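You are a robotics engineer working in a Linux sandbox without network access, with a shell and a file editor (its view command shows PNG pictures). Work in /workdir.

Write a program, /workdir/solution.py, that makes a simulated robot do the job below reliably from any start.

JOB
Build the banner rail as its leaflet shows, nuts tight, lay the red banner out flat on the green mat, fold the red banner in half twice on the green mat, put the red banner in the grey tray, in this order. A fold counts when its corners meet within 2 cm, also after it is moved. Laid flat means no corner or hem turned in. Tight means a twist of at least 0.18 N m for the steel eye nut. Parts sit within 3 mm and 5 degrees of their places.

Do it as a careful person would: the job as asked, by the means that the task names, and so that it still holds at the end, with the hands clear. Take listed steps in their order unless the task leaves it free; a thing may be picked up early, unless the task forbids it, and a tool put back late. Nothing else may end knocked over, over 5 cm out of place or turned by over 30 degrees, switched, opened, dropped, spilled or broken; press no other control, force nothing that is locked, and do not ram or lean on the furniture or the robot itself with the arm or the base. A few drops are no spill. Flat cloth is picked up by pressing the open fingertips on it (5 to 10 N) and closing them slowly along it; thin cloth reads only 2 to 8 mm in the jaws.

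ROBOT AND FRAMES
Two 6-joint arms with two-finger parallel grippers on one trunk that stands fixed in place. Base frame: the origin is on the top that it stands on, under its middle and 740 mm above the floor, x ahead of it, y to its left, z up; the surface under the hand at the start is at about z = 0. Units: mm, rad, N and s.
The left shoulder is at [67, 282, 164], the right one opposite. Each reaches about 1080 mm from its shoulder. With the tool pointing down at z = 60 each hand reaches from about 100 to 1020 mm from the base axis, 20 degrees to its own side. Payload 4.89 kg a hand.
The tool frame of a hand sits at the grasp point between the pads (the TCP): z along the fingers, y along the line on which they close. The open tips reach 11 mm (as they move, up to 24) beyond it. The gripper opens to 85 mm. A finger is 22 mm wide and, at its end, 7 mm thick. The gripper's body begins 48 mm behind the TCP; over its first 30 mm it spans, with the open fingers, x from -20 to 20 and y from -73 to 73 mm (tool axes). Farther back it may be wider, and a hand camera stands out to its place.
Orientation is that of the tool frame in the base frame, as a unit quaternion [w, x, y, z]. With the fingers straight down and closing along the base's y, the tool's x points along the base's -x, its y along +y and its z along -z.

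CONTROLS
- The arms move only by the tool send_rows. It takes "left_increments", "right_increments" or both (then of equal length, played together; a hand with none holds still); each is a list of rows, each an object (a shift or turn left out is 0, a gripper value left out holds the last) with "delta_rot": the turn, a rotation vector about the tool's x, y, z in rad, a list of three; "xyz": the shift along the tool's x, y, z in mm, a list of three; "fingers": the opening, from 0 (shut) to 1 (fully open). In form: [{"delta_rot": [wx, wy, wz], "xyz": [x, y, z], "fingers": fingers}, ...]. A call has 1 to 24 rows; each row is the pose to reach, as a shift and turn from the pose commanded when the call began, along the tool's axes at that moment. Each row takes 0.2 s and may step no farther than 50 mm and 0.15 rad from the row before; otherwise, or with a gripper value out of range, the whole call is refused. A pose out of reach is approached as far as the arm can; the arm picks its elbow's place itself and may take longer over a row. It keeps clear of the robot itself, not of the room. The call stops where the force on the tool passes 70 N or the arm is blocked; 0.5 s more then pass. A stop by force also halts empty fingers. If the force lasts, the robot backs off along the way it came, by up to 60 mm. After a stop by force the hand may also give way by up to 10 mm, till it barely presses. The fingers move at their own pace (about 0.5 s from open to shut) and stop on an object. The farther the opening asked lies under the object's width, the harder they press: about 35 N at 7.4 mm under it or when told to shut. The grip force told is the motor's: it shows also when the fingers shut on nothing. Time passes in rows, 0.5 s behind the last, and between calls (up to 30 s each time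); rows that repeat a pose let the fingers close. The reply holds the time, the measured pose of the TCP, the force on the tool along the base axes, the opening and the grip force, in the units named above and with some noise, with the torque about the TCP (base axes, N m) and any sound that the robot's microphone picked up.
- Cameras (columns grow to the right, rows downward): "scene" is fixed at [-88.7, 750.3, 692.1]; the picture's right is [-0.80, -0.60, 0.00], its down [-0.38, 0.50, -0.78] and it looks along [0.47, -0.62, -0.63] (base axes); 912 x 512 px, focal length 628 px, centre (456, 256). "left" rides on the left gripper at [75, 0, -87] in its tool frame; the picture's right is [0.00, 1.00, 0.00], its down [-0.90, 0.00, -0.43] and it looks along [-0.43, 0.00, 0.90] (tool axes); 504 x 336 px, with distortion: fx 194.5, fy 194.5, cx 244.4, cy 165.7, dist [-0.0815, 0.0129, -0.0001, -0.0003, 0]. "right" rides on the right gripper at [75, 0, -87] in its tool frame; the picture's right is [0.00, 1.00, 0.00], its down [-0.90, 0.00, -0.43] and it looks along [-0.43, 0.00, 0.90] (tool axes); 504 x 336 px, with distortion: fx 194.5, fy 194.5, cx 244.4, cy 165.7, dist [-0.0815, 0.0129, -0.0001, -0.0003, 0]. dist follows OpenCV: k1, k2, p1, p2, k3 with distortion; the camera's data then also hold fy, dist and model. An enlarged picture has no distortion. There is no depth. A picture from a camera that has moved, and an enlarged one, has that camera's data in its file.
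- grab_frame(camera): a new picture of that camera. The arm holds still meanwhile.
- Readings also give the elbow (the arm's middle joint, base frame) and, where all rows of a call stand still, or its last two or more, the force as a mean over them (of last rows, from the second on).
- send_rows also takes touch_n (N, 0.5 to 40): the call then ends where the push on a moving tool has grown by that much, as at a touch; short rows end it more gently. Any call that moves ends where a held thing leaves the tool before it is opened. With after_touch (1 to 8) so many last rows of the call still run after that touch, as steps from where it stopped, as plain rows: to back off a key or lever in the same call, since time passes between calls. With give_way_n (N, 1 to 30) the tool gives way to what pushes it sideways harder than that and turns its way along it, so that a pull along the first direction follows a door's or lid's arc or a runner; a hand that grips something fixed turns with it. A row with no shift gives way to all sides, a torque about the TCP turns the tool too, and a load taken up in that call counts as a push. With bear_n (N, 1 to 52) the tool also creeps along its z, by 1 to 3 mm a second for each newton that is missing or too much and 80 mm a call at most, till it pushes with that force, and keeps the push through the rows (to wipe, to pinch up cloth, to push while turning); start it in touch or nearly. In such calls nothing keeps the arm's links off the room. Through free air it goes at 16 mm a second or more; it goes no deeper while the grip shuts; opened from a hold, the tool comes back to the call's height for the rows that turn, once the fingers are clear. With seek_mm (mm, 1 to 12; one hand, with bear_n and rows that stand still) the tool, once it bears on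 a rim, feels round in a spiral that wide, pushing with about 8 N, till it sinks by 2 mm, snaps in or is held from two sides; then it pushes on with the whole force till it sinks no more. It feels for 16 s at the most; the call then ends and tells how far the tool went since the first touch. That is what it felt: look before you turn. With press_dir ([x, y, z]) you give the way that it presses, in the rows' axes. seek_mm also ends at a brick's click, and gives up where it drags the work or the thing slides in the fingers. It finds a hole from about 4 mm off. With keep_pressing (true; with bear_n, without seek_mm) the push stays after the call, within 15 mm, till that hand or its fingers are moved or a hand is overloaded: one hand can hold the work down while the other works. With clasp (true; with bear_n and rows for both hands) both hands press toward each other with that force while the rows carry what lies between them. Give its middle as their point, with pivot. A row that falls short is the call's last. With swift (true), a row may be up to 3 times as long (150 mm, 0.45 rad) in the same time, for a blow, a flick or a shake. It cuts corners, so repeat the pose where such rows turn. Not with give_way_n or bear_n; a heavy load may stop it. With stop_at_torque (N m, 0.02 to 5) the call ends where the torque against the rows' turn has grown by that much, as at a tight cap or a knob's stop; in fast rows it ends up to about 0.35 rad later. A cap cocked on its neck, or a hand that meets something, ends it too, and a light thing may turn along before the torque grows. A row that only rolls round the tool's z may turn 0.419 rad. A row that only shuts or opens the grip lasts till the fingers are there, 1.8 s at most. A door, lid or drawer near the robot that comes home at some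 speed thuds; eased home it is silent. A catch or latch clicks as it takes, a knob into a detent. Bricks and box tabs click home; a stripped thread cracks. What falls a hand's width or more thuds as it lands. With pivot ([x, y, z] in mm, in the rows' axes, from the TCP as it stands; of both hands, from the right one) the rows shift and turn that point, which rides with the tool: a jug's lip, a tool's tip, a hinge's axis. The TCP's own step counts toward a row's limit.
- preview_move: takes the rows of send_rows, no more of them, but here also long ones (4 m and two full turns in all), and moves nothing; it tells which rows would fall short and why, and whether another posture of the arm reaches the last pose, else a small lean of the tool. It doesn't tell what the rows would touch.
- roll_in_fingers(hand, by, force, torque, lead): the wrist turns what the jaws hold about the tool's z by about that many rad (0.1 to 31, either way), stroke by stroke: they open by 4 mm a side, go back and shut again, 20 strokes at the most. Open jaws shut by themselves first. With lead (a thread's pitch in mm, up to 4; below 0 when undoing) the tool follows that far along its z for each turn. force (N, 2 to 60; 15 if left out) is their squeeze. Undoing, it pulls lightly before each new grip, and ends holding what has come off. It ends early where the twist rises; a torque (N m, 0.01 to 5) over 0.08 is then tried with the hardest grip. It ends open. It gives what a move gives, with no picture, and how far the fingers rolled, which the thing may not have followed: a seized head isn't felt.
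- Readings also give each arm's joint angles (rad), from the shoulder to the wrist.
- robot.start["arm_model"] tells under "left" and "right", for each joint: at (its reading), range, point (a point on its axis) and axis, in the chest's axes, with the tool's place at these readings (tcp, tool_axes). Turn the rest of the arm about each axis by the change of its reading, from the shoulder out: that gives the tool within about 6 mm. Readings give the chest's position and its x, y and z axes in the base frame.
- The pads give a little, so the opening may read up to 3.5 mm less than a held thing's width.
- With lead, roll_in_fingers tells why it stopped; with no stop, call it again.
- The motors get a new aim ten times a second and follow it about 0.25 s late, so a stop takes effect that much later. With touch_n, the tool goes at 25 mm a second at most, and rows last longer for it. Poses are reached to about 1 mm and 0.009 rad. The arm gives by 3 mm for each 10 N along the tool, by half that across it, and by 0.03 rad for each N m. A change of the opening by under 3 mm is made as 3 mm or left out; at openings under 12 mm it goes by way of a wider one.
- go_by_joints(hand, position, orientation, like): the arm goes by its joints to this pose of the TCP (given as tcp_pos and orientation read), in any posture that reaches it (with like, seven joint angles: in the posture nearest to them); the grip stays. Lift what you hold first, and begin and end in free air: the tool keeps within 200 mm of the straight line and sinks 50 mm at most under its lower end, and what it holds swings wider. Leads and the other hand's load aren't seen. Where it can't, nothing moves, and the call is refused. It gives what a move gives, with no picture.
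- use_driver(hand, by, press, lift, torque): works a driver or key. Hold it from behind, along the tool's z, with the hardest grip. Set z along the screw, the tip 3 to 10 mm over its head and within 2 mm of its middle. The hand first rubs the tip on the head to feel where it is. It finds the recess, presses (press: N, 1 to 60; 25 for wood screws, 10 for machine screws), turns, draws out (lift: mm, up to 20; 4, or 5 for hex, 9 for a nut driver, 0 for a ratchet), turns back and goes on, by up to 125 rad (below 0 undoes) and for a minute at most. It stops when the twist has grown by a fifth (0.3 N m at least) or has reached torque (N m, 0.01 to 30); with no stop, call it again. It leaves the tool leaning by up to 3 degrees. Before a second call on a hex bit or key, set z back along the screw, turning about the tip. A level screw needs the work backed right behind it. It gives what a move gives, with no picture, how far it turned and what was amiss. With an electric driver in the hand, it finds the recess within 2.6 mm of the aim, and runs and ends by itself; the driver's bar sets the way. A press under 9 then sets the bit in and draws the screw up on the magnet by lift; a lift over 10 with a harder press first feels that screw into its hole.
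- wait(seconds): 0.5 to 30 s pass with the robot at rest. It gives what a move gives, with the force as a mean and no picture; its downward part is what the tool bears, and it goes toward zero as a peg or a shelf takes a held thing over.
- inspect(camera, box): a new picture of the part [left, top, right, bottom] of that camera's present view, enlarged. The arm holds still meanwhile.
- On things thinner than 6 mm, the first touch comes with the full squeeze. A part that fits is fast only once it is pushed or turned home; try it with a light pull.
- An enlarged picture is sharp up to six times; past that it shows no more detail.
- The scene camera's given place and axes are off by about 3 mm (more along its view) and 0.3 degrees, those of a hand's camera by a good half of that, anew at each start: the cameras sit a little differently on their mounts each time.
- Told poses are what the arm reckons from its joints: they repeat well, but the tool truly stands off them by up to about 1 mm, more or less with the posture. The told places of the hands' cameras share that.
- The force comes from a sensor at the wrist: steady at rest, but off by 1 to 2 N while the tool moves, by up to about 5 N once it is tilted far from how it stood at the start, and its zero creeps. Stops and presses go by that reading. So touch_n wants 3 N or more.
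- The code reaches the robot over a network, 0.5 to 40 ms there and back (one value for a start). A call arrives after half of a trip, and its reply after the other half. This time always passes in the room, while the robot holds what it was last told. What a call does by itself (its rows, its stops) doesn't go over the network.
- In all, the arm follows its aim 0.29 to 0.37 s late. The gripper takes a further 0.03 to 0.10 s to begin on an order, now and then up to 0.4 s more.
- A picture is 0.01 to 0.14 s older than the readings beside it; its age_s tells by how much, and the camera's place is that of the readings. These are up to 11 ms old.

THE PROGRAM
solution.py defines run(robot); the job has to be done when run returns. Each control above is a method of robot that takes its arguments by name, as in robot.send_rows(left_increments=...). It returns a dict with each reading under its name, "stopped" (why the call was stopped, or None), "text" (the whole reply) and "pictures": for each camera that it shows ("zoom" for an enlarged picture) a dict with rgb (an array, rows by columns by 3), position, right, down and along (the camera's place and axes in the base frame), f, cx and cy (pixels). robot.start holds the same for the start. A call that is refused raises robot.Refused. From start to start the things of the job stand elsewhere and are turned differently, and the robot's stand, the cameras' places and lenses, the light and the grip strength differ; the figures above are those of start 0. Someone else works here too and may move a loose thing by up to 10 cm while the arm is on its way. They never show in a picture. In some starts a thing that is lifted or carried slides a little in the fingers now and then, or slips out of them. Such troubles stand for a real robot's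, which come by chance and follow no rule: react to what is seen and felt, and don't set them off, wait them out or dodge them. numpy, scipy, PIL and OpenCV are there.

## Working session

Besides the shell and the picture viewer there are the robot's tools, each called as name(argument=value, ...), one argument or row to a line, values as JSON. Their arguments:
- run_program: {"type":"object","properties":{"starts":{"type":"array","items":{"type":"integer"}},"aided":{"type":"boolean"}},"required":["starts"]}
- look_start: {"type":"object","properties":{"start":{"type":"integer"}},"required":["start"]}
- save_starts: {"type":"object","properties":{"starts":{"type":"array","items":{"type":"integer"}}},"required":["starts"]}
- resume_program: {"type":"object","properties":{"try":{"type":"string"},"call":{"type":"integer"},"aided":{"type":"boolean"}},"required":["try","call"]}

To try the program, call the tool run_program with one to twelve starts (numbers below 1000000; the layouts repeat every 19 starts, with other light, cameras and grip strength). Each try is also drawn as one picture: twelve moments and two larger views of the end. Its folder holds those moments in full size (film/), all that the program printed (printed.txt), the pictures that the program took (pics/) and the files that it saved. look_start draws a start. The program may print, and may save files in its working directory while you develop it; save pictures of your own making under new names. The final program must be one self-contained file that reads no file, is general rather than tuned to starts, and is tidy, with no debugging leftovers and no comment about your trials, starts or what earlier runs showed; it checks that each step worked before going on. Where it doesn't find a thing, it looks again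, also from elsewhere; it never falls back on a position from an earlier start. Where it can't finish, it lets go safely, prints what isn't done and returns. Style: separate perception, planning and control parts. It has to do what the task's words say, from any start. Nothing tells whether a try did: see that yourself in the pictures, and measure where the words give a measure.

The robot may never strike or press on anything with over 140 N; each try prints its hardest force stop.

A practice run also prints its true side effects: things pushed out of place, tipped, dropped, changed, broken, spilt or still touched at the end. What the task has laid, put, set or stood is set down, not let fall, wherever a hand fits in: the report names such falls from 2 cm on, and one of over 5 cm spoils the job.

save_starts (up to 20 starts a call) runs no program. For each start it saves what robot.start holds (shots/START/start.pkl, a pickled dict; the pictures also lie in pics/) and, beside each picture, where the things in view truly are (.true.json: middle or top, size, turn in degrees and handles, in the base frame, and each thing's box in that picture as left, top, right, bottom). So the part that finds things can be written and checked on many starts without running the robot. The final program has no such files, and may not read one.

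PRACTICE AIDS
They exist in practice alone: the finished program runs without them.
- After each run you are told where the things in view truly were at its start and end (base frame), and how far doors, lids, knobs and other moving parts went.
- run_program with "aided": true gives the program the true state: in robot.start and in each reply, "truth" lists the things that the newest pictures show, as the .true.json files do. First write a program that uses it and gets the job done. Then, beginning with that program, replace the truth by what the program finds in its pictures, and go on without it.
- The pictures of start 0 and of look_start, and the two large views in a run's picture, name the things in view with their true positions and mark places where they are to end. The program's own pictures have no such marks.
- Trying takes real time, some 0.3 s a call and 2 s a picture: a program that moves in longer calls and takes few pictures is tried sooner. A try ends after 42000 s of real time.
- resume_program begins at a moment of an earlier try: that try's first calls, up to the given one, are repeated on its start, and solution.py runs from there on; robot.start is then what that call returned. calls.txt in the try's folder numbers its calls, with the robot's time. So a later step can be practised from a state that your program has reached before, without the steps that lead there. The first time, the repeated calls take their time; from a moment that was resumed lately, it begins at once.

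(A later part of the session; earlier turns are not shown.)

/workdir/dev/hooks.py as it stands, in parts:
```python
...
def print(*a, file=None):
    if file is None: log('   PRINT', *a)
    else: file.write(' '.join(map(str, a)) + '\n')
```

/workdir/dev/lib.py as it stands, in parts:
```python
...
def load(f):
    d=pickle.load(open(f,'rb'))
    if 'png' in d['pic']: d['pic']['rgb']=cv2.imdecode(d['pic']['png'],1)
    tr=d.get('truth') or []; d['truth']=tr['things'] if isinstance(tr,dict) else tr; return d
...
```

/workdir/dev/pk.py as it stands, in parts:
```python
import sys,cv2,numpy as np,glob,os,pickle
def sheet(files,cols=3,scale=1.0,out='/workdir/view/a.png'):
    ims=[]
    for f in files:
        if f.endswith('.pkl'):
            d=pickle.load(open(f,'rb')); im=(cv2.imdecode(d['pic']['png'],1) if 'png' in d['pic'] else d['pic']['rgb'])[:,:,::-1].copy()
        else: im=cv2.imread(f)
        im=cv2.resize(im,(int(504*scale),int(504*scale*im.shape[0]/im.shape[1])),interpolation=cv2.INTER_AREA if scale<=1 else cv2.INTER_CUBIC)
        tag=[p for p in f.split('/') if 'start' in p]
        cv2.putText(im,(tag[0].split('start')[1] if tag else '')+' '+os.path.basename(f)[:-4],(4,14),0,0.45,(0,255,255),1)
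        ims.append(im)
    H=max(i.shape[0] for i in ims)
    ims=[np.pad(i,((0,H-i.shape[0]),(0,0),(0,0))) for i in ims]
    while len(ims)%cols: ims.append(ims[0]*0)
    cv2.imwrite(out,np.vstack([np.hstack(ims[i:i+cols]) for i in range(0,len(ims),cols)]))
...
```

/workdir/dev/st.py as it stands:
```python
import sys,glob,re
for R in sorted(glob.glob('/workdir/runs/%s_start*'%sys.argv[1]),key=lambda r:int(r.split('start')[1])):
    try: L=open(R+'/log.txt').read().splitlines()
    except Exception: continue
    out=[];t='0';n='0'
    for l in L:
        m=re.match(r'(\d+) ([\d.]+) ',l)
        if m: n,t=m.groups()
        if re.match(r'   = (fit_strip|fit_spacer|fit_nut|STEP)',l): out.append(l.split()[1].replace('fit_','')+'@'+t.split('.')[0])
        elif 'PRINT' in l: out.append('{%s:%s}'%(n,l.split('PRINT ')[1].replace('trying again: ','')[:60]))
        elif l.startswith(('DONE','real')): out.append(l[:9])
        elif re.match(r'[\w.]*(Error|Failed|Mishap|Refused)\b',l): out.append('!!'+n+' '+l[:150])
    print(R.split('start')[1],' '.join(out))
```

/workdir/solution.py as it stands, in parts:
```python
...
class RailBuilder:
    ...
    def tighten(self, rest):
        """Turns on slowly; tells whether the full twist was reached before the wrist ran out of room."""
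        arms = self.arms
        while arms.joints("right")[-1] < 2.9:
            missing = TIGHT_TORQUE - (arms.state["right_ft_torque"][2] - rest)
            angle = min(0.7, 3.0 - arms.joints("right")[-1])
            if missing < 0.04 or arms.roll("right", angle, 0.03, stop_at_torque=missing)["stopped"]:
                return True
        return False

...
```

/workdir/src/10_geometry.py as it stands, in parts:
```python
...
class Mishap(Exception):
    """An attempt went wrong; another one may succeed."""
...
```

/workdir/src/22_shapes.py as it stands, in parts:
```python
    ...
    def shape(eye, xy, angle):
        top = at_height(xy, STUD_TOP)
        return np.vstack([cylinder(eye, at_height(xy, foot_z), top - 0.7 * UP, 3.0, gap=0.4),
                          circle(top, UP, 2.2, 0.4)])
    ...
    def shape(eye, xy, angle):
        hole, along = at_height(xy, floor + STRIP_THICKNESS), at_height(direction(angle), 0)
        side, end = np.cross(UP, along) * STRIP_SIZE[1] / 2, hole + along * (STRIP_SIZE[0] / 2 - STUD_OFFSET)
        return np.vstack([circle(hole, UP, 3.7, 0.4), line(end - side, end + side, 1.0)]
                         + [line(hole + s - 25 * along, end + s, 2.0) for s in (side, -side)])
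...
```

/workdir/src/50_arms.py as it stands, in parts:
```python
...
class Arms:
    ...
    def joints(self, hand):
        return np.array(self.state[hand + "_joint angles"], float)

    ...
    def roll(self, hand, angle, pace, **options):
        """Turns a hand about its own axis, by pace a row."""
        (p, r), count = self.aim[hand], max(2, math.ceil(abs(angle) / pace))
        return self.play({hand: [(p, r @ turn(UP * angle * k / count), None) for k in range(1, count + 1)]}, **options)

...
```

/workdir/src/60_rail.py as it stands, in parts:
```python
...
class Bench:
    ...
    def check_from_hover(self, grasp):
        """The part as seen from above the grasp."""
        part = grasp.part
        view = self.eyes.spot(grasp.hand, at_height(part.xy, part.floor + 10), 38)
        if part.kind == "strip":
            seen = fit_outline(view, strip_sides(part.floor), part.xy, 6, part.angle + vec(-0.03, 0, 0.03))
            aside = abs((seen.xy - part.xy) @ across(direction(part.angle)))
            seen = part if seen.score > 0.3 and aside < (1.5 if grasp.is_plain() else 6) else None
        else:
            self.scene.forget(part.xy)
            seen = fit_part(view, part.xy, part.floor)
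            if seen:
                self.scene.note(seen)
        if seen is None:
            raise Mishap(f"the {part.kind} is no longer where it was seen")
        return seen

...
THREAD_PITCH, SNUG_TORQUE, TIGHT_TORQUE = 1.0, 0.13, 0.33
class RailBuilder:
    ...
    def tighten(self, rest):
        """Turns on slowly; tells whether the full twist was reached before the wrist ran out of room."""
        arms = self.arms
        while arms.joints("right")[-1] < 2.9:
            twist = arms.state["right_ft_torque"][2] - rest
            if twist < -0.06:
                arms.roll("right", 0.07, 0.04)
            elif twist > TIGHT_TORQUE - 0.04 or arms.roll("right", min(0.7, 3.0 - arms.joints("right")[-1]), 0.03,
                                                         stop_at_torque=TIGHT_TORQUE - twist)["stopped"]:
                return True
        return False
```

run_program(
  starts=[0,6,8,10,12,13,16],
  aided=true,
)

```text
start 0: the program ran to its end; ended at 401 s after 231 calls; force stops 0; side effects: none; picture: runs/016_start0/film.png
truly, at the start (base frame, mm): black clamp strip middle [348.0, 297.0, 5.0], turned 1.0 degrees; white nylon spacer middle [368.0, 423.0, 5.0], turned 15.0 degrees; steel eye nut middle [274.0, 437.0, 8.0], turned 161.0 degrees; steel eye nut middle [389.0, 364.0, 8.0], turned 29.0 degrees; red banner middle [347.0, -36.0, 23.0], its own corners [[218.0, -102.0, 4.0], [331.0, -54.0, 4.0], [498.0, -105.0, 4.0], [369.0, 24.0, 39.0]], 24% lying open; green mat top [372.0, -100.0, 3.0], turned -90.0 degrees; grey tray top [327.0, -535.0, 4.0], turned -103.0 degrees; banner rail leaflet middle [644.0, 200.0, 133.0], turned -90.0 degrees; banner rail middle [372.0, 235.0, 29.0], turned 0.0 degrees
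truly, at the end (base frame, mm): black clamp strip middle [373.0, 235.0, 28.0], turned 0.0 degrees; white nylon spacer middle [257.0, 235.0, 38.0], turned -40.0 degrees; white nylon spacer middle [488.0, 234.0, 38.0], turned -37.0 degrees; steel eye nut middle [487.0, 234.0, 63.0], turned 13.0 degrees; steel eye nut middle [257.0, 236.0, 63.0], turned 29.0 degrees; red banner middle [347.0, -36.0, 23.0], its own corners [[218.0, -102.0, 4.0], [331.0, -54.0, 4.0], [498.0, -105.0, 4.0], [369.0, 24.0, 39.0]], 24% lying open; green mat top [372.0, -100.0, 3.0], turned -90.0 degrees; grey tray top [327.0, -535.0, 4.0], turned -103.0 degrees; banner rail middle [373.0, 235.0, 29.0], turned 0.0 degrees; banner rail leaflet middle [644.0, 200.0, 133.0], turned -90.0 degrees

start 6: the program ran to its end; ended at 434 s after 275 calls; force stops 0; side effects: none; picture: runs/016_start6/film.png
truly, at the start (base frame, mm): black clamp strip middle [307.0, 479.0, 5.0], turned 5.0 degrees; white nylon spacer middle [198.0, 357.0, 5.0], turned -131.0 degrees; white nylon spacer middle [392.0, 359.0, 5.0], turned -49.0 degrees; steel eye nut middle [495.0, 335.0, 8.0], turned 146.0 degrees; steel eye nut middle [453.0, 406.0, 8.0], turned 52.0 degrees; red banner middle [347.0, -101.0, 27.0], its own corners [[226.0, -152.0, 4.0], [336.0, -159.0, 4.0], [480.0, -197.0, 12.0], [363.0, -36.0, 52.0]], 23% lying open; green mat top [372.0, -50.0, 3.0], turned -90.0 degrees
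truly, at the end (base frame, mm): black clamp strip middle [373.0, 284.0, 28.0], turned 0.0 degrees; white nylon spacer middle [488.0, 285.0, 38.0], turned 75.0 degrees; white nylon spacer middle [258.0, 286.0, 38.0], turned -100.0 degrees; steel eye nut middle [257.0, 286.0, 63.0], turned 29.0 degrees; steel eye nut middle [487.0, 284.0, 63.0], turned 9.0 degrees; red banner middle [347.0, -101.0, 27.0], its own corners [[226.0, -152.0, 4.0], [336.0, -159.0, 4.0], [480.0, -197.0, 12.0], [363.0, -36.0, 52.0]], 23% lying open; green mat top [372.0, -50.0, 3.0], turned -90.0 degrees; grey tray top [317.0, -473.0, 4.0], turned -102.0 degrees; banner rail middle [372.0, 285.0, 29.0], turned 0.0 degrees; banner rail leaflet middle [644.0, 250.0, 133.0], turned -90.0 degrees

start 8: the program ran to its end; ended at 392 s after 240 calls; force stops 0; side effects: none; picture: runs/016_start8/film.png
truly, at the start (base frame, mm): black clamp strip middle [250.0, 261.0, 5.0], turned 8.0 degrees; white nylon spacer middle [67.0, 291.0, 5.0], turned 27.0 degrees; white nylon spacer middle [261.0, 424.0, 5.0], turned 77.0 degrees; steel eye nut middle [275.0, 364.0, 8.0], turned -162.0 degrees; steel eye nut middle [355.0, 340.0, 8.0], turned 119.0 degrees; red banner middle [389.0, -202.0, 25.0], its own corners [[265.0, -253.0, 4.0], [371.0, -257.0, 4.0], [490.0, -324.0, 4.0], [447.0, -146.0, 5.0]], 25% lying open; green mat top [322.0, -150.0, 3.0], turned -90.0 degrees; grey tray top [380.0, -557.0, 4.0], turned -87.0 degrees; banner rail leaflet middle [594.0, 150.0, 133.0], turned -90.0 degrees
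truly, at the end (base frame, mm): black clamp strip middle [322.0, 184.0, 28.0], turned 0.0 degrees; white nylon spacer middle [207.0, 185.0, 38.0], turned -3.0 degrees; white nylon spacer middle [436.0, 184.0, 38.0], turned -9.0 degrees; steel eye nut middle [437.0, 184.0, 63.0], turned 13.0 degrees; steel eye nut middle [207.0, 186.0, 63.0], turned 29.0 degrees; red banner middle [389.0, -202.0, 25.0], its own corners [[265.0, -253.0, 4.0], [371.0, -257.0, 4.0], [490.0, -324.0, 4.0], [447.0, -146.0, 5.0]], 25% lying open; green mat top [322.0, -150.0, 3.0], turned -90.0 degrees; banner rail middle [322.0, 185.0, 29.0], turned 0.0 degrees; banner rail leaflet middle [594.0, 150.0, 133.0], turned -90.0 degrees

start 10: the program ran to its end; ended at 385 s after 233 calls; force stops 0; side effects: none; picture: runs/016_start10/film.png
truly, at the start (base frame, mm): black clamp strip middle [373.0, 311.0, 5.0], turned -3.0 degrees; white nylon spacer middle [296.0, 388.0, 5.0], turned -124.0 degrees; white nylon spacer middle [523.0, 387.0, 5.0], turned 88.0 degrees; steel eye nut middle [79.0, 264.0, 8.0], turned -94.0 degrees; steel eye nut middle [383.0, 373.0, 8.0], turned -99.0 degrees; red banner middle [320.0, -47.0, 24.0], its own corners [[256.0, -169.0, 4.0], [353.0, -109.0, 8.0], [435.0, -65.0, 4.0], [280.0, 10.0, 51.0]], 22% lying open; green mat top [372.0, -100.0, 3.0], turned -90.0 degrees; grey tray top [331.0, -548.0, 4.0], turned -96.0 degrees; banner rail leaflet middle [646.0, 218.0, 133.0], turned -89.0 degrees; banner rail middle [372.0, 235.0, 29.0], turned 0.0 degrees
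truly, at the end (base frame, mm): black clamp strip middle [370.0, 234.0, 28.0], turned 0.0 degrees; white nylon spacer middle [255.0, 236.0, 38.0], turned 167.0 degrees; white nylon spacer middle [486.0, 234.0, 38.0], turned 55.0 degrees; steel eye nut middle [256.0, 236.0, 63.0], turned 32.0 degrees; steel eye nut middle [486.0, 234.0, 63.0], turned 17.0 degrees; red banner middle [320.0, -47.0, 24.0], its own corners [[256.0, -169.0, 4.0], [353.0, -109.0, 8.0], [435.0, -65.0, 4.0], [280.0, 10.0, 51.0]], 22% lying open; green mat top [372.0, -100.0, 3.0], turned -90.0 degrees; banner rail middle [371.0, 235.0, 29.0], turned 0.0 degrees; banner rail leaflet middle [646.0, 218.0, 133.0], turned -89.0 degrees

start 12: the program ran to its end; ended at 350 s after 220 calls; force stops 0; side effects: none; picture: runs/016_start12/film.png
truly, at the start (base frame, mm): black clamp strip middle [364.0, 271.0, 5.0], turned -1.0 degrees; white nylon spacer middle [446.0, 372.0, 5.0], turned 63.0 degrees; white nylon spacer middle [176.0, 391.0, 5.0], turned -85.0 degrees; steel eye nut middle [37.0, 172.0, 8.0], turned -7.0 degrees; steel eye nut middle [375.0, 348.0, 8.0], turned 125.0 degrees; red banner middle [367.0, -94.0, 25.0], its own corners [[288.0, -198.0, 4.0], [391.0, -157.0, 4.0], [525.0, -120.0, 6.0], [369.0, -22.0, 29.0]], 23% lying open; green mat top [372.0, -150.0, 3.0], turned -90.0 degrees; grey tray top [401.0, -581.0, 4.0], turned -84.0 degrees; banner rail leaflet middle [644.0, 150.0, 133.0], turned -90.0 degrees; banner rail middle [372.0, 185.0, 29.0], turned 0.0 degrees
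truly, at the end (base frame, mm): black clamp strip middle [371.0, 186.0, 28.0], turned 0.0 degrees; white nylon spacer middle [256.0, 186.0, 38.0], turned 11.0 degrees; white nylon spacer middle [486.0, 184.0, 38.0], turned 110.0 degrees; steel eye nut middle [256.0, 186.0, 63.0], turned 22.0 degrees; steel eye nut middle [486.0, 184.0, 63.0], turned 8.0 degrees; red banner middle [367.0, -94.0, 25.0], its own corners [[288.0, -198.0, 4.0], [391.0, -157.0, 4.0], [525.0, -120.0, 6.0], [369.0, -22.0, 29.0]], 23% lying open; green mat top [372.0, -150.0, 3.0], turned -90.0 degrees; grey tray top [401.0, -581.0, 4.0], turned -84.0 degrees; banner rail middle [371.0, 185.0, 29.0], turned 0.0 degrees; banner rail leaflet middle [644.0, 150.0, 133.0], turned -90.0 degrees

start 13: the program ran to its end; ended at 401 s after 236 calls; force stops 0; side effects: none; picture: runs/016_start13/film.png
truly, at the start (base frame, mm): black clamp strip middle [297.0, 254.0, 5.0], turned 179.0 degrees; white nylon spacer middle [365.0, 319.0, 5.0], turned 155.0 degrees; white nylon spacer middle [40.0, 226.0, 5.0], turned -77.0 degrees; steel eye nut middle [259.0, 411.0, 8.0], turned 128.0 degrees; steel eye nut middle [90.0, 282.0, 8.0], turned 79.0 degrees; red banner middle [314.0, -169.0, 24.0], its own corners [[216.0, -249.0, 4.0], [309.0, -219.0, 4.0], [466.0, -239.0, 4.0], [333.0, -106.0, 39.0]], 24% lying open; green mat top [322.0, -150.0, 3.0], turned -90.0 degrees; grey tray top [319.0, -582.0, 4.0], turned -82.0 degrees; banner rail leaflet middle [594.0, 150.0, 133.0], turned -90.0 degrees; banner rail middle [322.0, 185.0, 29.0], turned 0.0 degrees
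truly, at the end (base frame, mm): black clamp strip middle [323.0, 185.0, 28.0], turned 180.0 degrees; white nylon spacer middle [207.0, 186.0, 38.0], turned 84.0 degrees; white nylon spacer middle [438.0, 185.0, 38.0], turned -143.0 degrees; steel eye nut middle [438.0, 184.0, 63.0], turned -164.0 degrees; steel eye nut middle [207.0, 186.0, 63.0], turned 28.0 degrees; red banner middle [314.0, -169.0, 24.0], its own corners [[216.0, -249.0, 4.0], [309.0, -219.0, 4.0], [466.0, -239.0, 4.0], [333.0, -106.0, 39.0]], 24% lying open; green mat top [322.0, -150.0, 3.0], turned -90.0 degrees; grey tray top [319.0, -582.0, 4.0], turned -82.0 degrees; banner rail middle [323.0, 185.0, 29.0], turned 0.0 degrees; banner rail leaflet middle [594.0, 150.0, 133.0], turned -90.0 degrees

start 16: the program ran to its end; ended at 411 s after 244 calls; force stops 0; side effects: none; picture: runs/016_start16/film.png
truly, at the start (base frame, mm): black clamp strip middle [372.0, 307.0, 5.0], turned 0.0 degrees; white nylon spacer middle [538.0, 456.0, 5.0], turned -4.0 degrees; steel eye nut middle [387.0, 450.0, 8.0], turned 37.0 degrees; steel eye nut middle [263.0, 356.0, 8.0], turned 108.0 degrees; red banner middle [349.0, -110.0, 24.0], its own corners [[230.0, -148.0, 4.0], [325.0, -173.0, 4.0], [469.0, -217.0, 4.0], [399.0, -54.0, 20.0]], 23% lying open; green mat top [372.0, -100.0, 3.0], turned -90.0 degrees; grey tray top [461.0, -539.0, 4.0], turned -93.0 degrees; banner rail leaflet middle [644.0, 200.0, 133.0], turned -90.0 degrees; banner rail middle [372.0, 235.0, 29.0], turned 0.0 degrees
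truly, at the end (base frame, mm): black clamp strip middle [370.0, 235.0, 28.0], turned 0.0 degrees; white nylon spacer middle [255.0, 235.0, 38.0], turned -123.0 degrees; white nylon spacer middle [486.0, 234.0, 38.0], turned -42.0 degrees; steel eye nut middle [256.0, 236.0, 63.0], turned 25.0 degrees; steel eye nut middle [486.0, 235.0, 63.0], turned 6.0 degrees; red banner middle [349.0, -110.0, 24.0], its own corners [[230.0, -148.0, 4.0], [325.0, -173.0, 4.0], [469.0, -217.0, 4.0], [399.0, -54.0, 20.0]], 23% lying open; green mat top [372.0, -100.0, 3.0], turned -90.0 degrees; grey tray top [461.0, -539.0, 4.0], turned -93.0 degrees; banner rail middle [371.0, 235.0, 29.0], turned 0.0 degrees; banner rail leaflet middle [644.0, 200.0, 133.0], turned -90.0 degrees
```

```bash
cd /workdir && python dev/st.py 016 | cut -c1-700; grep -h SOUND runs/016_*/log.txt | sort | uniq -c; for s in 0 6 8 10 12 13 16; do grep -h "tighten" runs/016_start$s/log.txt | sed 's/tighten<screw_down//; s/STOP the torque.*/TQ/' | cut -c1-110; done
```

```text
0 {54:the strip slipped} strip@84 spacer@102 spacer@119 nut@255 nut@398 DONE real 1571
6 {75:the fingers missed the strip} strip@116 spacer@135 spacer@155 nut@292 nut@431 DONE real 1568
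8 strip@51 {58:the fingers missed the flat spacer} spacer@90 spacer@108 nut@234 {172:the lying nut slipped} nut@389 DONE real 1422
10 strip@53 spacer@74 spacer@107 nut@239 {182:the fingers missed the standing nut} {186:the standing nut is no longer where it was seen} nut@382 DONE real 1543
12 strip@53 spacer@69 spacer@99 nut@218 nut@348 DONE real 1353
13 strip@52 spacer@69 spacer@91 nut@234 {168:the standing nut slipped} nut@399 DONE real 1505
16 strip@56 spacer@79 spacer@123 {127:the fingers missed the standing nut} {129:the standing nut is no longer where it was seen} nut@311 nut@408 DONE real 1484
168 253.5  stop_at_torque=0.54 r(257.3,235.6,82.8) F(0.6,-0.3,0.0) T0.12 j0.59 w6.0 TQ
227 396.4  stop_at_torque=0.56 r(486.6,234.8,83.7) F(0.3,-0.5,0.1) T0.17 j0.61 w6.0 TQ
202 290.8  stop_at_torque=0.53 r(257.4,284.2,84.0) F(-0.3,0.1,0.0) T-0.07 j0.60 w6.0 TQ
271 429.5  stop_at_torque=0.68 r(487.1,284.2,82.8) F(0.2,-0.2,0.1) T0.21 j0.71 w6.0 TQ
161 231.9  stop_at_torque=0.57 r(206.1,185.7,83.5) F(0.3,0.4,0.7) T0.09 j0.61 w6.0 TQ
236 387.5  stop_at_torque=0.58 r(436.7,184.7,82.6) F(0.1,-0.2,0.2) T0.12 j0.60 w6.0 TQ
151 236.8  stop_at_torque=0.6 r(259.0,236.3,83.8) F(7.1,0.6,0.1) T0.46 j1.00 w15.2 
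229 380.6  stop_at_torque=0.5 r(488.4,234.9,84.3) F(1.8,-0.6,0.4) T0.34 j0.88 w12.8 TQ
157 216.8  stop_at_torque=0.63 r(256.2,184.4,83.9) F(-0.5,-0.6,0.1) T-0.02 j0.66 w6.1 TQ
216 346.1  stop_at_torque=0.58 r(485.4,184.3,83.3) F(-0.3,0.2,0.3) T0.03 j0.64 w6.1 TQ
149 231.8  stop_at_torque=0.6 r(208.7,184.5,85.0) F(0.9,0.8,0.2) T0.47 j0.94 w12.3 TQ
232 397.3  stop_at_torque=0.53 r(437.3,184.3,83.5) F(-1.0,0.7,-0.5) T0.22 j0.56 w6.4 TQ
196 309.6  stop_at_torque=0.64 r(256.6,236.0,83.9) F(0.2,0.4,0.1) T0.23 j0.67 w6.0 TQ
240 406.4  stop_at_torque=0.72 r(486.7,235.5,83.3) F(0.6,-1.1,-0.1) T0.56 j0.77 w6.8 TQ
```

```bash
cd /workdir; for sc in 10:182 16:127 8:58; do s=${sc%:*}; c=${sc#*:}; awk -v a=$((c-6)) -v b=$((c+4)) '$1==a,$1==b' runs/016_start$s/log.txt | grep -v choose | cut -c1-125; echo; done; python - <<'E'
p='/workdir/src/60_rail.py'; s=open(p).read()
s=s.replace('''            missing = TIGHT_TORQUE - (arms.state["right_ft_torque"][2] - rest)
            angle = min(0.7, 3.0 - arms.joints("right")[-1])
            if missing < 0.04 or arms.roll("right", angle, 0.03, stop_at_torque=missing)["stopped"]:
                return True
''','''            twist = arms.state["right_ft_torque"][2] - rest
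            if twist < -0.06:
                arms.roll("right", 0.07, 0.04)
            elif twist > TIGHT_TORQUE - 0.04 or arms.roll("right", min(0.7, 3.0 - arms.joints("right")[-1]), 0.03,
                                                         stop_at_torque=TIGHT_TORQUE - twist)["stopped"]:
                return True
''')
open(p,'w').write(s)
E
```

```text
176 273.5 take<fetch  r(371.3,118.6,98.4) F(0.0,-0.1,0.8) T0.00 j0.83 w24.0 
177   pic 038_check_from_hover
   = fit_part [standing nut (368.3,121.3) 179 s0.64]
178 275.5 grip<take  r(368.9,120.8,79.2) F(-0.2,0.2,0.9) T0.00 j0.84 w24.0 
179 277.6 grip<take touch_n=8 r(368.4,121.2,43.5) F(-0.2,0.3,0.9) T0.00 j0.84 w24.0 
180 278.7 grip<take  r(368.4,121.2,43.4) F(-0.0,0.2,0.9) T-0.01 j0.84 w0.0 
181 280.0 let_go<grip  r(368.4,121.2,43.4) F(-0.0,0.2,0.9) T0.00 j0.84 w28.1 
182 281.0 let_go<grip  r(368.3,121.0,93.2) F(0.2,0.2,0.3) T-0.01 j0.84 w28.1 
   PRINT trying again: the fingers missed the standing nut
183 282.5 look_down<look_at_stud  r(505.7,234.4,115.9) F(-0.1,0.4,0.5) T-0.01 j0.81 w28.1 
184   pic 039_look_down
   = look_at_stud ((485.7,235.3) True True)
186 284.1 take<fetch  r(368.1,121.1,98.9) F(0.2,0.4,0.7) T0.00 j0.84 w24.0 

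121 155.7 take<fetch  r(367.7,120.8,98.6) F(0.7,0.0,-0.4) T0.02 j0.84 w23.6 
122   pic 036_check_from_hover
   = fit_part [standing nut (367.9,119.0) 180 s0.66]
123 157.6 grip<take  r(368.4,118.8,79.6) F(0.2,0.5,-0.1) T0.01 j0.84 w23.6 
124 159.7 grip<take touch_n=8 r(367.9,119.2,43.8) F(0.2,0.3,-0.4) T0.01 j0.84 w23.6 
125 160.7 grip<take  r(367.9,119.2,43.8) F(0.2,0.2,-0.4) T0.01 j0.84 w0.0 
126 161.7 let_go<grip  r(368.0,119.1,43.7) F(0.2,0.2,-0.4) T0.01 j0.84 w28.0 
127 162.8 let_go<grip  r(368.3,119.0,93.8) F(0.8,0.6,-1.2) T-0.01 j0.84 w28.0 
   PRINT trying again: the fingers missed the standing nut
129 163.9 take<fetch  r(367.7,118.3,99.5) F(0.5,0.3,0.6) T0.00 j0.84 w24.0 
130   pic 037_check_from_hover
   = fit_part None
   PRINT trying again: the standing nut is no longer where it was seen
132 167.5 take<fetch  r(366.6,456.1,83.8) F(0.7,0.1,0.0) T0.01 j-1.15 w30.8 
133   pic 038_check_from_hover
   = fit_part [lying nut (385.5,453.8) 308 s0.43]
134 169.3 grip<take  r(372.6,456.5,64.9) F(-0.3,-0.5,0.4) T0.00 j-1.16 w30.8 
135 171.4 grip<take touch_n=8 r(375.3,463.6,29.6) F(0.8,0.5,-0.2) T0.02 j-1.15 w30.8 
136 172.4 grip<take  r(375.1,463.6,29.5) F(0.4,0.2,-0.1) T0.02 j-1.16 w22.0 
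137 173.5 grip<take  r(373.3,458.3,61.3) F(0.6,0.2,-0.4) T0.00 j-1.16 w22.0 
   = free_spot [box (367.0,121.0) 0.0 (70.0,70.0)]
138 176.2 set_aside<fetch  r(381.2,123.2,47.7) F(0.8,0.3,-0.3) T-0.01 j0.91 w22.0 
139 177.8 lower<set_aside touch_n=4 r(381.6,123.0,32.2) F(0.8,0.6,-0.4) T0.00 j0.91 w21.6 STOP the force on the tool changed 
   = lower 4.70
140 178.8 let_go<set_aside  r(381.6,123.0,32.2) F(0.7,0.3,-0.4) T-0.01 j0.91 w37.6 
141 179.8 let_go<set_aside  r(375.4,131.7,82.0) F(-0.1,0.1,-0.6) T0.01 j0.92 w37.6 
143 181.2 take<fetch  r(383.8,121.1,83.8) F(0.1,0.1,-0.2) T0.00 j0.81 w31.6 
144   pic 039_check_from_hover
   = fit_part [lying nut (365.9,120.3) 180 s0.36]
145 183.1 grip<take  r(381.8,120.6,64.4) F(0.2,-0.5,-0.2) T0.01 j0.81 w31.6 
146 185.2 grip<take touch_n=8 r(382.6,120.6,28.8) F(0.3,0.0,-0.2) T0.00 j0.81 w31.6 
147 186.2 grip<take  r(382.7,120.6,28.8) F(0.0,0.5,-0.2) T0.00 j0.81 w22.0 
148 187.3 grip<take  r(382.5,120.5,61.2) F(0.6,0.7,-1.6) T0.00 j0.81 w21.6 
   = free_spot [box (367.0,121.0) 0.0 (70.0,70.0)]
149 189.8 stand_up<fetch  r(367.4,90.5,142.0) F(0.6,-1.3,-0.3) T0.01 j2.30 w21.6 
150 193.8 stand_up<fetch  l(366.2,179.5,195.6) F(0.4,-2.6,1.1) T0.00 j-0.50 w26.0 
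151 195.1 stand_up<fetch  l(365.3,131.7,159.5) F(0.4,-2.0,1.2) T-0.01 j-0.24 w26.0 
152 196.1 stand_up<fetch  l(365.3,132.0,159.3) F(0.4,-1.6,1.2) T0.06 j-0.24 w6.0 
153 197.2 let_go<stand_up  r(367.2,90.1,142.1) F(0.7,-1.4,-0.4) T0.02 j2.29 w39.6 
154 198.2 let_go<stand_up  r(366.8,50.2,171.8) F(0.3,-1.2,-0.3) T-0.03 j2.19 w39.6 
155 199.8 stand_up<fetch  r(367.1,-139.4,220.8) F(-0.1,-0.1,-0.5) T-0.03 j1.81 w39.6 
156 201.8 stand_up<fetch  l(367.3,120.6,57.1) F(0.2,-0.1,0.5) T0.01 j0.45 w6.0 
157 203.3 lower<stand_up touch_n=4 l(366.8,120.6,42.7) F(0.2,-0.3,1.4) T0.00 j0.45 w6.0 STOP the force on the tool changed by
   = lower 8.72
158 204.4 let_go<stand_up  l(366.8,120.6,42.6) F(-0.1,-0.1,0.7) T0.01 j0.45 w26.0 
159 205.4 let_go<stand_up  l(366.6,120.6,93.1) F(0.0,0.3,-0.1) T-0.02 j0.45 w26.0 
162 211.9 take<fetch  r(367.1,121.2,99.6) F(0.9,-0.1,-0.7) T0.01 j0.84 w23.6 
163   pic 040_check_from_hover
   = fit_part [standing nut (368.8,121.6) 180 s0.67]
164 213.9 grip<take  r(369.3,121.5,79.8) F(0.0,-0.1,-0.7) T0.01 j0.84 w23.6 
165 215.9 grip<take touch_n=8 r(369.1,121.3,43.8) F(0.6,0.0,-0.2) T0.01 j0.84 w23.6 
166 217.0 grip<take  r(369.1,121.4,43.8) F(0.7,0.1,-0.2) T0.00 j0.84 w6.0 
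167 218.0 grip<take  r(369.1,121.2,77.7) F(0.6,0.2,-0.9) T-0.01 j0.84 w6.0 
168 221.7 thread_on<fit_nut  r(255.6,235.0,102.6) F(0.6,-0.3,-0.7) T0.01 j-2.85 w6.0 
169 222.5 thread_on<fit_nut  r(255.8,235.1,94.7) F(0.2,-0.2,-0.3) T0.01 j-2.85 w6.0 
170 223.6 lower<thread_on touch_n=5 r(255.7,235.1,92.6) F(0.1,-0.5,0.7) T0.00 j-2.85 w6.0 STOP the force on the tool changed 
   = lower 3.00
171 234.5 thread_on<fit_nut bear_n=8 seek_mm=3 r(259.8,238.7,90.6) F(1.3,0.0,7.2) T0.00 j-2.86 w6.0 STOP it sank and bears ag
172 235.6 screw_down<fit_nut bear_n=6 r(259.8,238.7,90.5) F(-1.5,-1.7,4.7) T-0.01 j-2.86 w6.0 
173 239.5 screw_down<fit_nut bear_n=6 r(258.6,239.8,89.8) F(-4.5,1.2,3.2) T0.03 j2.84 w6.0 
174 242.9 regrip<screw_down  r(256.4,236.3,88.0) F(-0.2,-0.2,-0.3) T0.03 j-0.30 w6.0 
175 245.4 screw_down<fit_nut bear_n=4 stop_at_torque=0.13 r(256.1,235.4,87.7) F(-2.3,-2.4,3.1) T0.04 j2.84 w6.0 
176 248.7 regrip<screw_down  r(256.7,236.3,88.9) F(-0.3,-0.8,0.0) T0.00 j-0.30 w6.0 
177 251.2 screw_down<fit_nut bear_n=4 stop_at_torque=0.13 r(256.4,235.8,88.0) F(-0.3,-4.4,5.1) T0.03 j2.85 w6.0 
178 254.6 regrip<screw_down  r(256.8,236.2,88.7) F(-0.5,-1.1,-0.6) T0.02 j-0.30 w6.0 
179 257.1 screw_down<fit_nut bear_n=4 stop_at_torque=0.13 r(256.5,235.7,88.2) F(0.5,-4.3,4.3) T0.03 j2.84 w6.0 
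180 260.3 regrip<screw_down  r(256.6,235.8,88.3) F(0.9,0.3,0.0) T-0.01 j-0.30 w6.0 
181 263.7 screw_down<fit_nut bear_n=4 stop_at_torque=0.13 r(256.6,235.9,87.6) F(-0.1,-1.0,4.2) T0.02 j2.84 w6.0 
182 267.1 regrip<screw_down  r(256.2,236.3,87.1) F(0.5,-0.6,-0.3) T0.03 j-0.30 w6.0 
183 269.6 screw_down<fit_nut bear_n=4 stop_at_torque=0.13 r(256.3,236.2,86.5) F(-1.5,-4.0,4.4) T0.03 j2.84 w6.0 
184 273.1 regrip<screw_down  r(256.3,236.2,86.9) F(0.5,0.3,-0.2) T0.02 j-0.30 w6.0 
185 275.9 screw_down<fit_nut bear_n=4 stop_at_torque=0.13 r(256.3,235.9,86.4) F(-0.4,-1.1,3.9) T0.03 j2.85 w6.0 
186 279.1 regrip<screw_down  r(256.8,236.8,86.2) F(-0.5,-0.2,0.4) T0.02 j-0.30 w6.0 
187 281.7 screw_down<fit_nut bear_n=4 stop_at_torque=0.13 r(256.5,235.7,86.0) F(-1.3,-3.8,3.3) T0.04 j2.84 w6.0 
188 285.3 regrip<screw_down  r(256.1,236.2,86.0) F(0.6,-1.5,-0.2) T0.02 j-0.30 w6.0 
189 287.8 screw_down<fit_nut bear_n=4 stop_at_torque=0.13 r(256.0,235.9,85.5) F(-0.5,-1.2,4.0) T0.04 j2.84 w6.0 
190 291.5 regrip<screw_down  r(256.5,236.2,85.2) F(1.0,0.9,-0.1) T0.04 j-0.30 w6.0 
191 293.9 screw_down<fit_nut bear_n=4 stop_at_torque=0.13 r(256.4,235.5,84.6) F(-2.3,-2.2,5.3) T0.04 j2.84 w6.0 
192 297.2 regrip<screw_down  r(256.9,236.1,85.4) F(0.3,-0.6,-0.2) T0.04 j-0.30 w6.0 
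193 299.7 screw_down<fit_nut bear_n=4 stop_at_torque=0.13 r(256.8,235.8,84.9) F(-0.2,-0.3,3.2) T0.04 j2.84 w6.0 
194 302.9 regrip<screw_down  r(256.4,236.3,84.1) F(0.3,0.6,-0.4) T0.03 j-0.30 w6.0 
195 304.2 screw_down<fit_nut bear_n=4 stop_at_torque=0.13 r(256.5,236.1,83.9) F(0.2,0.2,0.0) T-0.28 j0.36 w6.0 STOP the torqu
196 309.6 tighten<screw_down stop_at_torque=0.64 r(256.6,236.0,83.9) F(0.2,0.4,0.1) T0.23 j0.67 w6.0 STOP the torque grew by 
197 310.6 let_go<screw_down  r(256.6,236.0,83.9) F(0.3,0.5,-0.1) T0.00 j0.67 w40.0 
198 311.7 let_go<screw_down  r(256.8,235.5,134.2) F(0.5,-0.3,-0.7) T0.01 j0.67 w40.0 
   = fit_nut None
199 314.0 look_down<look_at_stud  r(504.8,235.1,116.8) F(0.1,0.0,-0.5) T0.00 j0.81 w40.0 
200   pic 041_look_down
   = look_at_stud ((485.8,235.2) True True)
201 316.4 search<fetch  r(450.3,170.0,359.8) F(1.1,-0.2,-0.9) T0.01 j0.80 w40.0 
202   pic 042_search
203   pic 043_search
204   pic 044_search
205   pic 045_search
   = fit_part [standing nut (394.7,31.9) 187 s0.56]
207 319.4 take<fetch  r(394.4,31.9,98.4) F(0.4,-0.2,0.2) T0.01 j0.56 w24.0 
208   pic 046_check_from_hover
   = fit_part [standing nut (395.6,32.3) 6 s0.61]
209 321.4 grip<take  r(395.7,31.9,79.1) F(0.7,0.9,0.1) T0.02 j0.58 w24.0 
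210 323.4 grip<take touch_n=8 r(396.0,32.4,44.3) F(0.2,-0.4,0.3) T0.01 j0.58 w24.0 
211 324.5 grip<take  r(396.0,32.4,44.2) F(0.0,-0.5,-0.1) T0.01 j0.58 w6.0 
212 325.5 grip<take  r(396.0,32.3,77.0) F(0.5,0.2,-1.4) T0.00 j0.58 w6.0 
213 329.3 thread_on<fit_nut  r(485.2,235.2,103.4) F(0.7,0.3,0.2) T0.01 j-2.85 w6.0 
214 330.2 thread_on<fit_nut  r(485.3,235.1,94.9) F(0.0,0.7,-0.8) T0.00 j-2.85 w6.0 
215 331.4 lower<thread_on touch_n=5 r(485.9,235.0,89.8) F(0.7,-0.4,-0.4) T0.01 j-2.85 w6.0 STOP the force on the tool changed
   = lower -0.20
216 332.4 screw_down<fit_nut bear_n=6 r(485.9,235.1,89.8) F(-0.3,-1.4,4.7) T0.03 j-2.85 w6.0 
217 336.3 screw_down<fit_nut bear_n=6 r(486.0,235.2,88.9) F(-0.4,-0.8,6.1) T0.04 j2.84 w6.0 
218 339.8 regrip<screw_down  r(486.1,236.2,88.6) F(1.6,0.2,-0.9) T0.03 j-0.29 w6.0 
219 342.3 screw_down<fit_nut bear_n=4 stop_at_torque=0.13 r(486.0,236.0,88.1) F(-2.1,-2.9,4.1) T0.03 j2.85 w6.0 
220 345.5 regrip<screw_down  r(486.5,236.4,88.1) F(1.0,-0.2,-0.3) T0.01 j-0.29 w6.0 
221 348.0 screw_down<fit_nut bear_n=4 stop_at_torque=0.13 r(485.8,236.0,87.9) F(-3.1,-4.1,4.5) T0.04 j2.85 w6.0 
222 351.4 regrip<screw_down  r(486.3,236.7,87.5) F(1.5,-0.4,-0.1) T0.04 j-0.29 w6.0 
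223 353.9 screw_down<fit_nut bear_n=4 stop_at_torque=0.13 r(485.9,235.8,87.0) F(-2.7,-3.1,4.5) T0.02 j2.85 w6.0 
224 357.4 regrip<screw_down  r(486.4,236.5,86.8) F(1.0,-0.7,-0.3) T0.03 j-0.29 w6.0 
225 359.9 screw_down<fit_nut bear_n=4 stop_at_torque=0.13 r(486.2,236.3,86.4) F(-3.0,-3.5,4.1) T0.03 j2.85 w6.0 
226 363.1 regrip<screw_down  r(486.3,236.2,86.5) F(0.6,0.3,-0.1) T0.01 j-0.30 w6.0 
227 365.6 screw_down<fit_nut bear_n=4 stop_at_torque=0.13 r(486.1,236.1,86.0) F(-1.1,-1.1,3.6) T0.03 j2.85 w6.0 
228 369.0 regrip<screw_down  r(486.5,236.7,85.5) F(1.7,-0.8,-0.5) T0.03 j-0.29 w6.0 
229 371.5 screw_down<fit_nut bear_n=4 stop_at_torque=0.13 r(486.0,235.9,85.2) F(-2.4,-3.9,4.7) T0.03 j2.85 w6.0 
230 375.0 regrip<screw_down  r(486.3,236.5,86.1) F(1.8,-0.8,-0.7) T0.02 j-0.29 w6.0 
231 377.5 screw_down<fit_nut bear_n=4 stop_at_torque=0.13 r(485.9,235.6,85.4) F(-1.8,-4.8,4.1) T0.04 j2.85 w6.0 
232 380.9 regrip<screw_down  r(486.3,236.5,85.7) F(1.6,-0.3,0.2) T0.01 j-0.30 w6.0 
233 383.4 screw_down<fit_nut bear_n=4 stop_at_torque=0.13 r(486.0,236.0,85.2) F(-2.5,-3.0,4.9) T0.03 j2.85 w6.0 
234 387.0 regrip<screw_down  r(486.5,236.9,85.0) F(0.5,-0.3,-0.9) T0.03 j-0.29 w6.0 
235 389.5 screw_down<fit_nut bear_n=4 stop_at_torque=0.13 r(485.5,235.5,84.6) F(-1.2,-2.9,4.5) T0.04 j2.85 w6.0 
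236 393.0 regrip<screw_down  r(486.4,236.5,84.4) F(0.2,-0.5,0.1) T0.02 j-0.29 w6.0 
237 395.4 screw_down<fit_nut bear_n=4 stop_at_torque=0.13 r(485.8,236.1,84.0) F(-3.3,-2.6,4.0) T0.03 j2.85 w6.0 
238 398.9 regrip<screw_down  r(486.3,236.6,83.1) F(-0.3,-0.3,-0.4) T0.04 j-0.29 w6.0 
239 400.2 screw_down<fit_nut bear_n=4 stop_at_torque=0.13 r(486.6,236.2,83.0) F(0.9,-0.6,-0.3) T-0.35 j0.42 w6.0 STOP the tor
240 406.4 tighten<screw_down stop_at_torque=0.72 r(486.7,235.5,83.3) F(0.6,-1.1,-0.1) T0.56 j0.77 w6.8 STOP the torque grew b
241 407.4 let_go<screw_down  r(486.7,235.5,83.2) F(0.3,-0.2,-0.2) T0.00 j0.79 w40.0 
242 408.4 let_go<screw_down  r(486.5,235.9,133.5) F(0.7,0.0,-0.4) T0.00 j0.79 w40.0 
   = fit_nut None
DONE
243 410.5 go<run  r(371.4,238.0,219.9) F(1.5,0.4,-0.6) T0.00 j-0.62 w40.0 
244   pic 047_go
   truth strip(370.0,235.0,28.0)/0.0/0 spacer(255.0,235.0,38.0)/-123.0/0 spacer(486.0,234.0,38.0)/-42.0/0 nut(256.0,236.0,63.
real 1484.5719876289368
```

```bash
cd /workdir && python - <<'E'
p='/workdir/src/60_rail.py'; s=open(p).read()
s=s.replace('''        if seen is None:
            raise Mishap(f"the {part.kind} is no longer''','''        if seen is None:
            self.scene.parts = []
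            raise Mishap(f"the {part.kind} is no longer''')
open(p,'w').write(s)
import cv2
im=cv2.imread('runs/016_start0/film.png'); print(im.shape)
h,w=im.shape[:2]; cv2.imwrite('view/a.png',im[int(h*0.55):])
E
ls runs/016_start0/film | tr '\n' ' '; python -c "
import json;d=json.load(open('/workdir/shots/0/pics/000_scene.true.json'));print(json.dumps(d)[:2200])"
```

```text
(1000, 1280, 3)
00_0s.png 01_25s.png 02_42s.png 03_66s.png 04_89s.png 05_113s.png 06_137s.png 07_177s.png 08_223s.png 09_278s.png 10_336s.png 11_401s.png {"time_s": 0.0, "things": [{"name": "black clamp strip", "centre": [348.0, 297.0, 5.0], "size": [300.0, 28.0, 9.0], "yaw": 1.0, "tilt": 0, "foot_top_z": [0.0, 9.0], "box": [329, 305, 493, 410]}, {"name": "white nylon spacer", "centre": [368.0, 423.0, 5.0], "size": [18.0, 17.0, 10.0], "yaw": 15.0, "tilt": 0, "foot_top_z": [0.0, 10.0], "box": [330, 395, 344, 410]}, {"name": "steel eye nut", "centre": [274.0, 437.0, 8.0], "size": [31.0, 22.0, 40.0], "yaw": 161.0, "tilt": 107, "foot_top_z": [-10.0, 25.0], "box": [368, 428, 399, 458]}, {"name": "steel eye nut", "centre": [389.0, 364.0, 8.0], "size": [31.0, 22.0, 40.0], "yaw": 29.0, "tilt": 107, "foot_top_z": [-10.0, 25.0], "box": [345, 360, 368, 382]}, {"name": "red banner", "centre": [347.0, -36.0, 23.0], "corners": [[218.0, -102.0, 4.0], [498.0, -105.0, 4.0], [498.0, -25.0, 15.0], [326.0, 53.0, 6.0]], "top_z": 63.0, "own_corners": [[218.0, -102.0, 4.0], [331.0, -54.0, 4.0], [498.0, -105.0, 4.0], [369.0, 24.0, 39.0]], "lies_open": 0.24, "box": [460, 198, 613, 273]}, {"name": "green mat", "top": [372.0, -100.0, 3.0], "size": [560.0, 340.0], "yaw": -90.0}, {"name": "grey tray", "top": [327.0, -535.0, 4.0], "size": [214.0, 314.0], "yaw": -103.0}, {"name": "banner rail leaflet", "centre": [644.0, 200.0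, 133.0], "size": [420.0, 193.0, 265.0], "yaw": -90.0, "tilt": 0, "foot_top_z": [0.0, 265.0], "box": [149, 67, 434, 340]}, {"name": "banner rail", "centre": [372.0, 235.0, 29.0], "size": [300.0, 30.0, 45.0], "yaw": 0.0, "tilt": 0, "foot_top_z": [6.0, 51.0], "box": [346, 270, 510, 370]}]}
```

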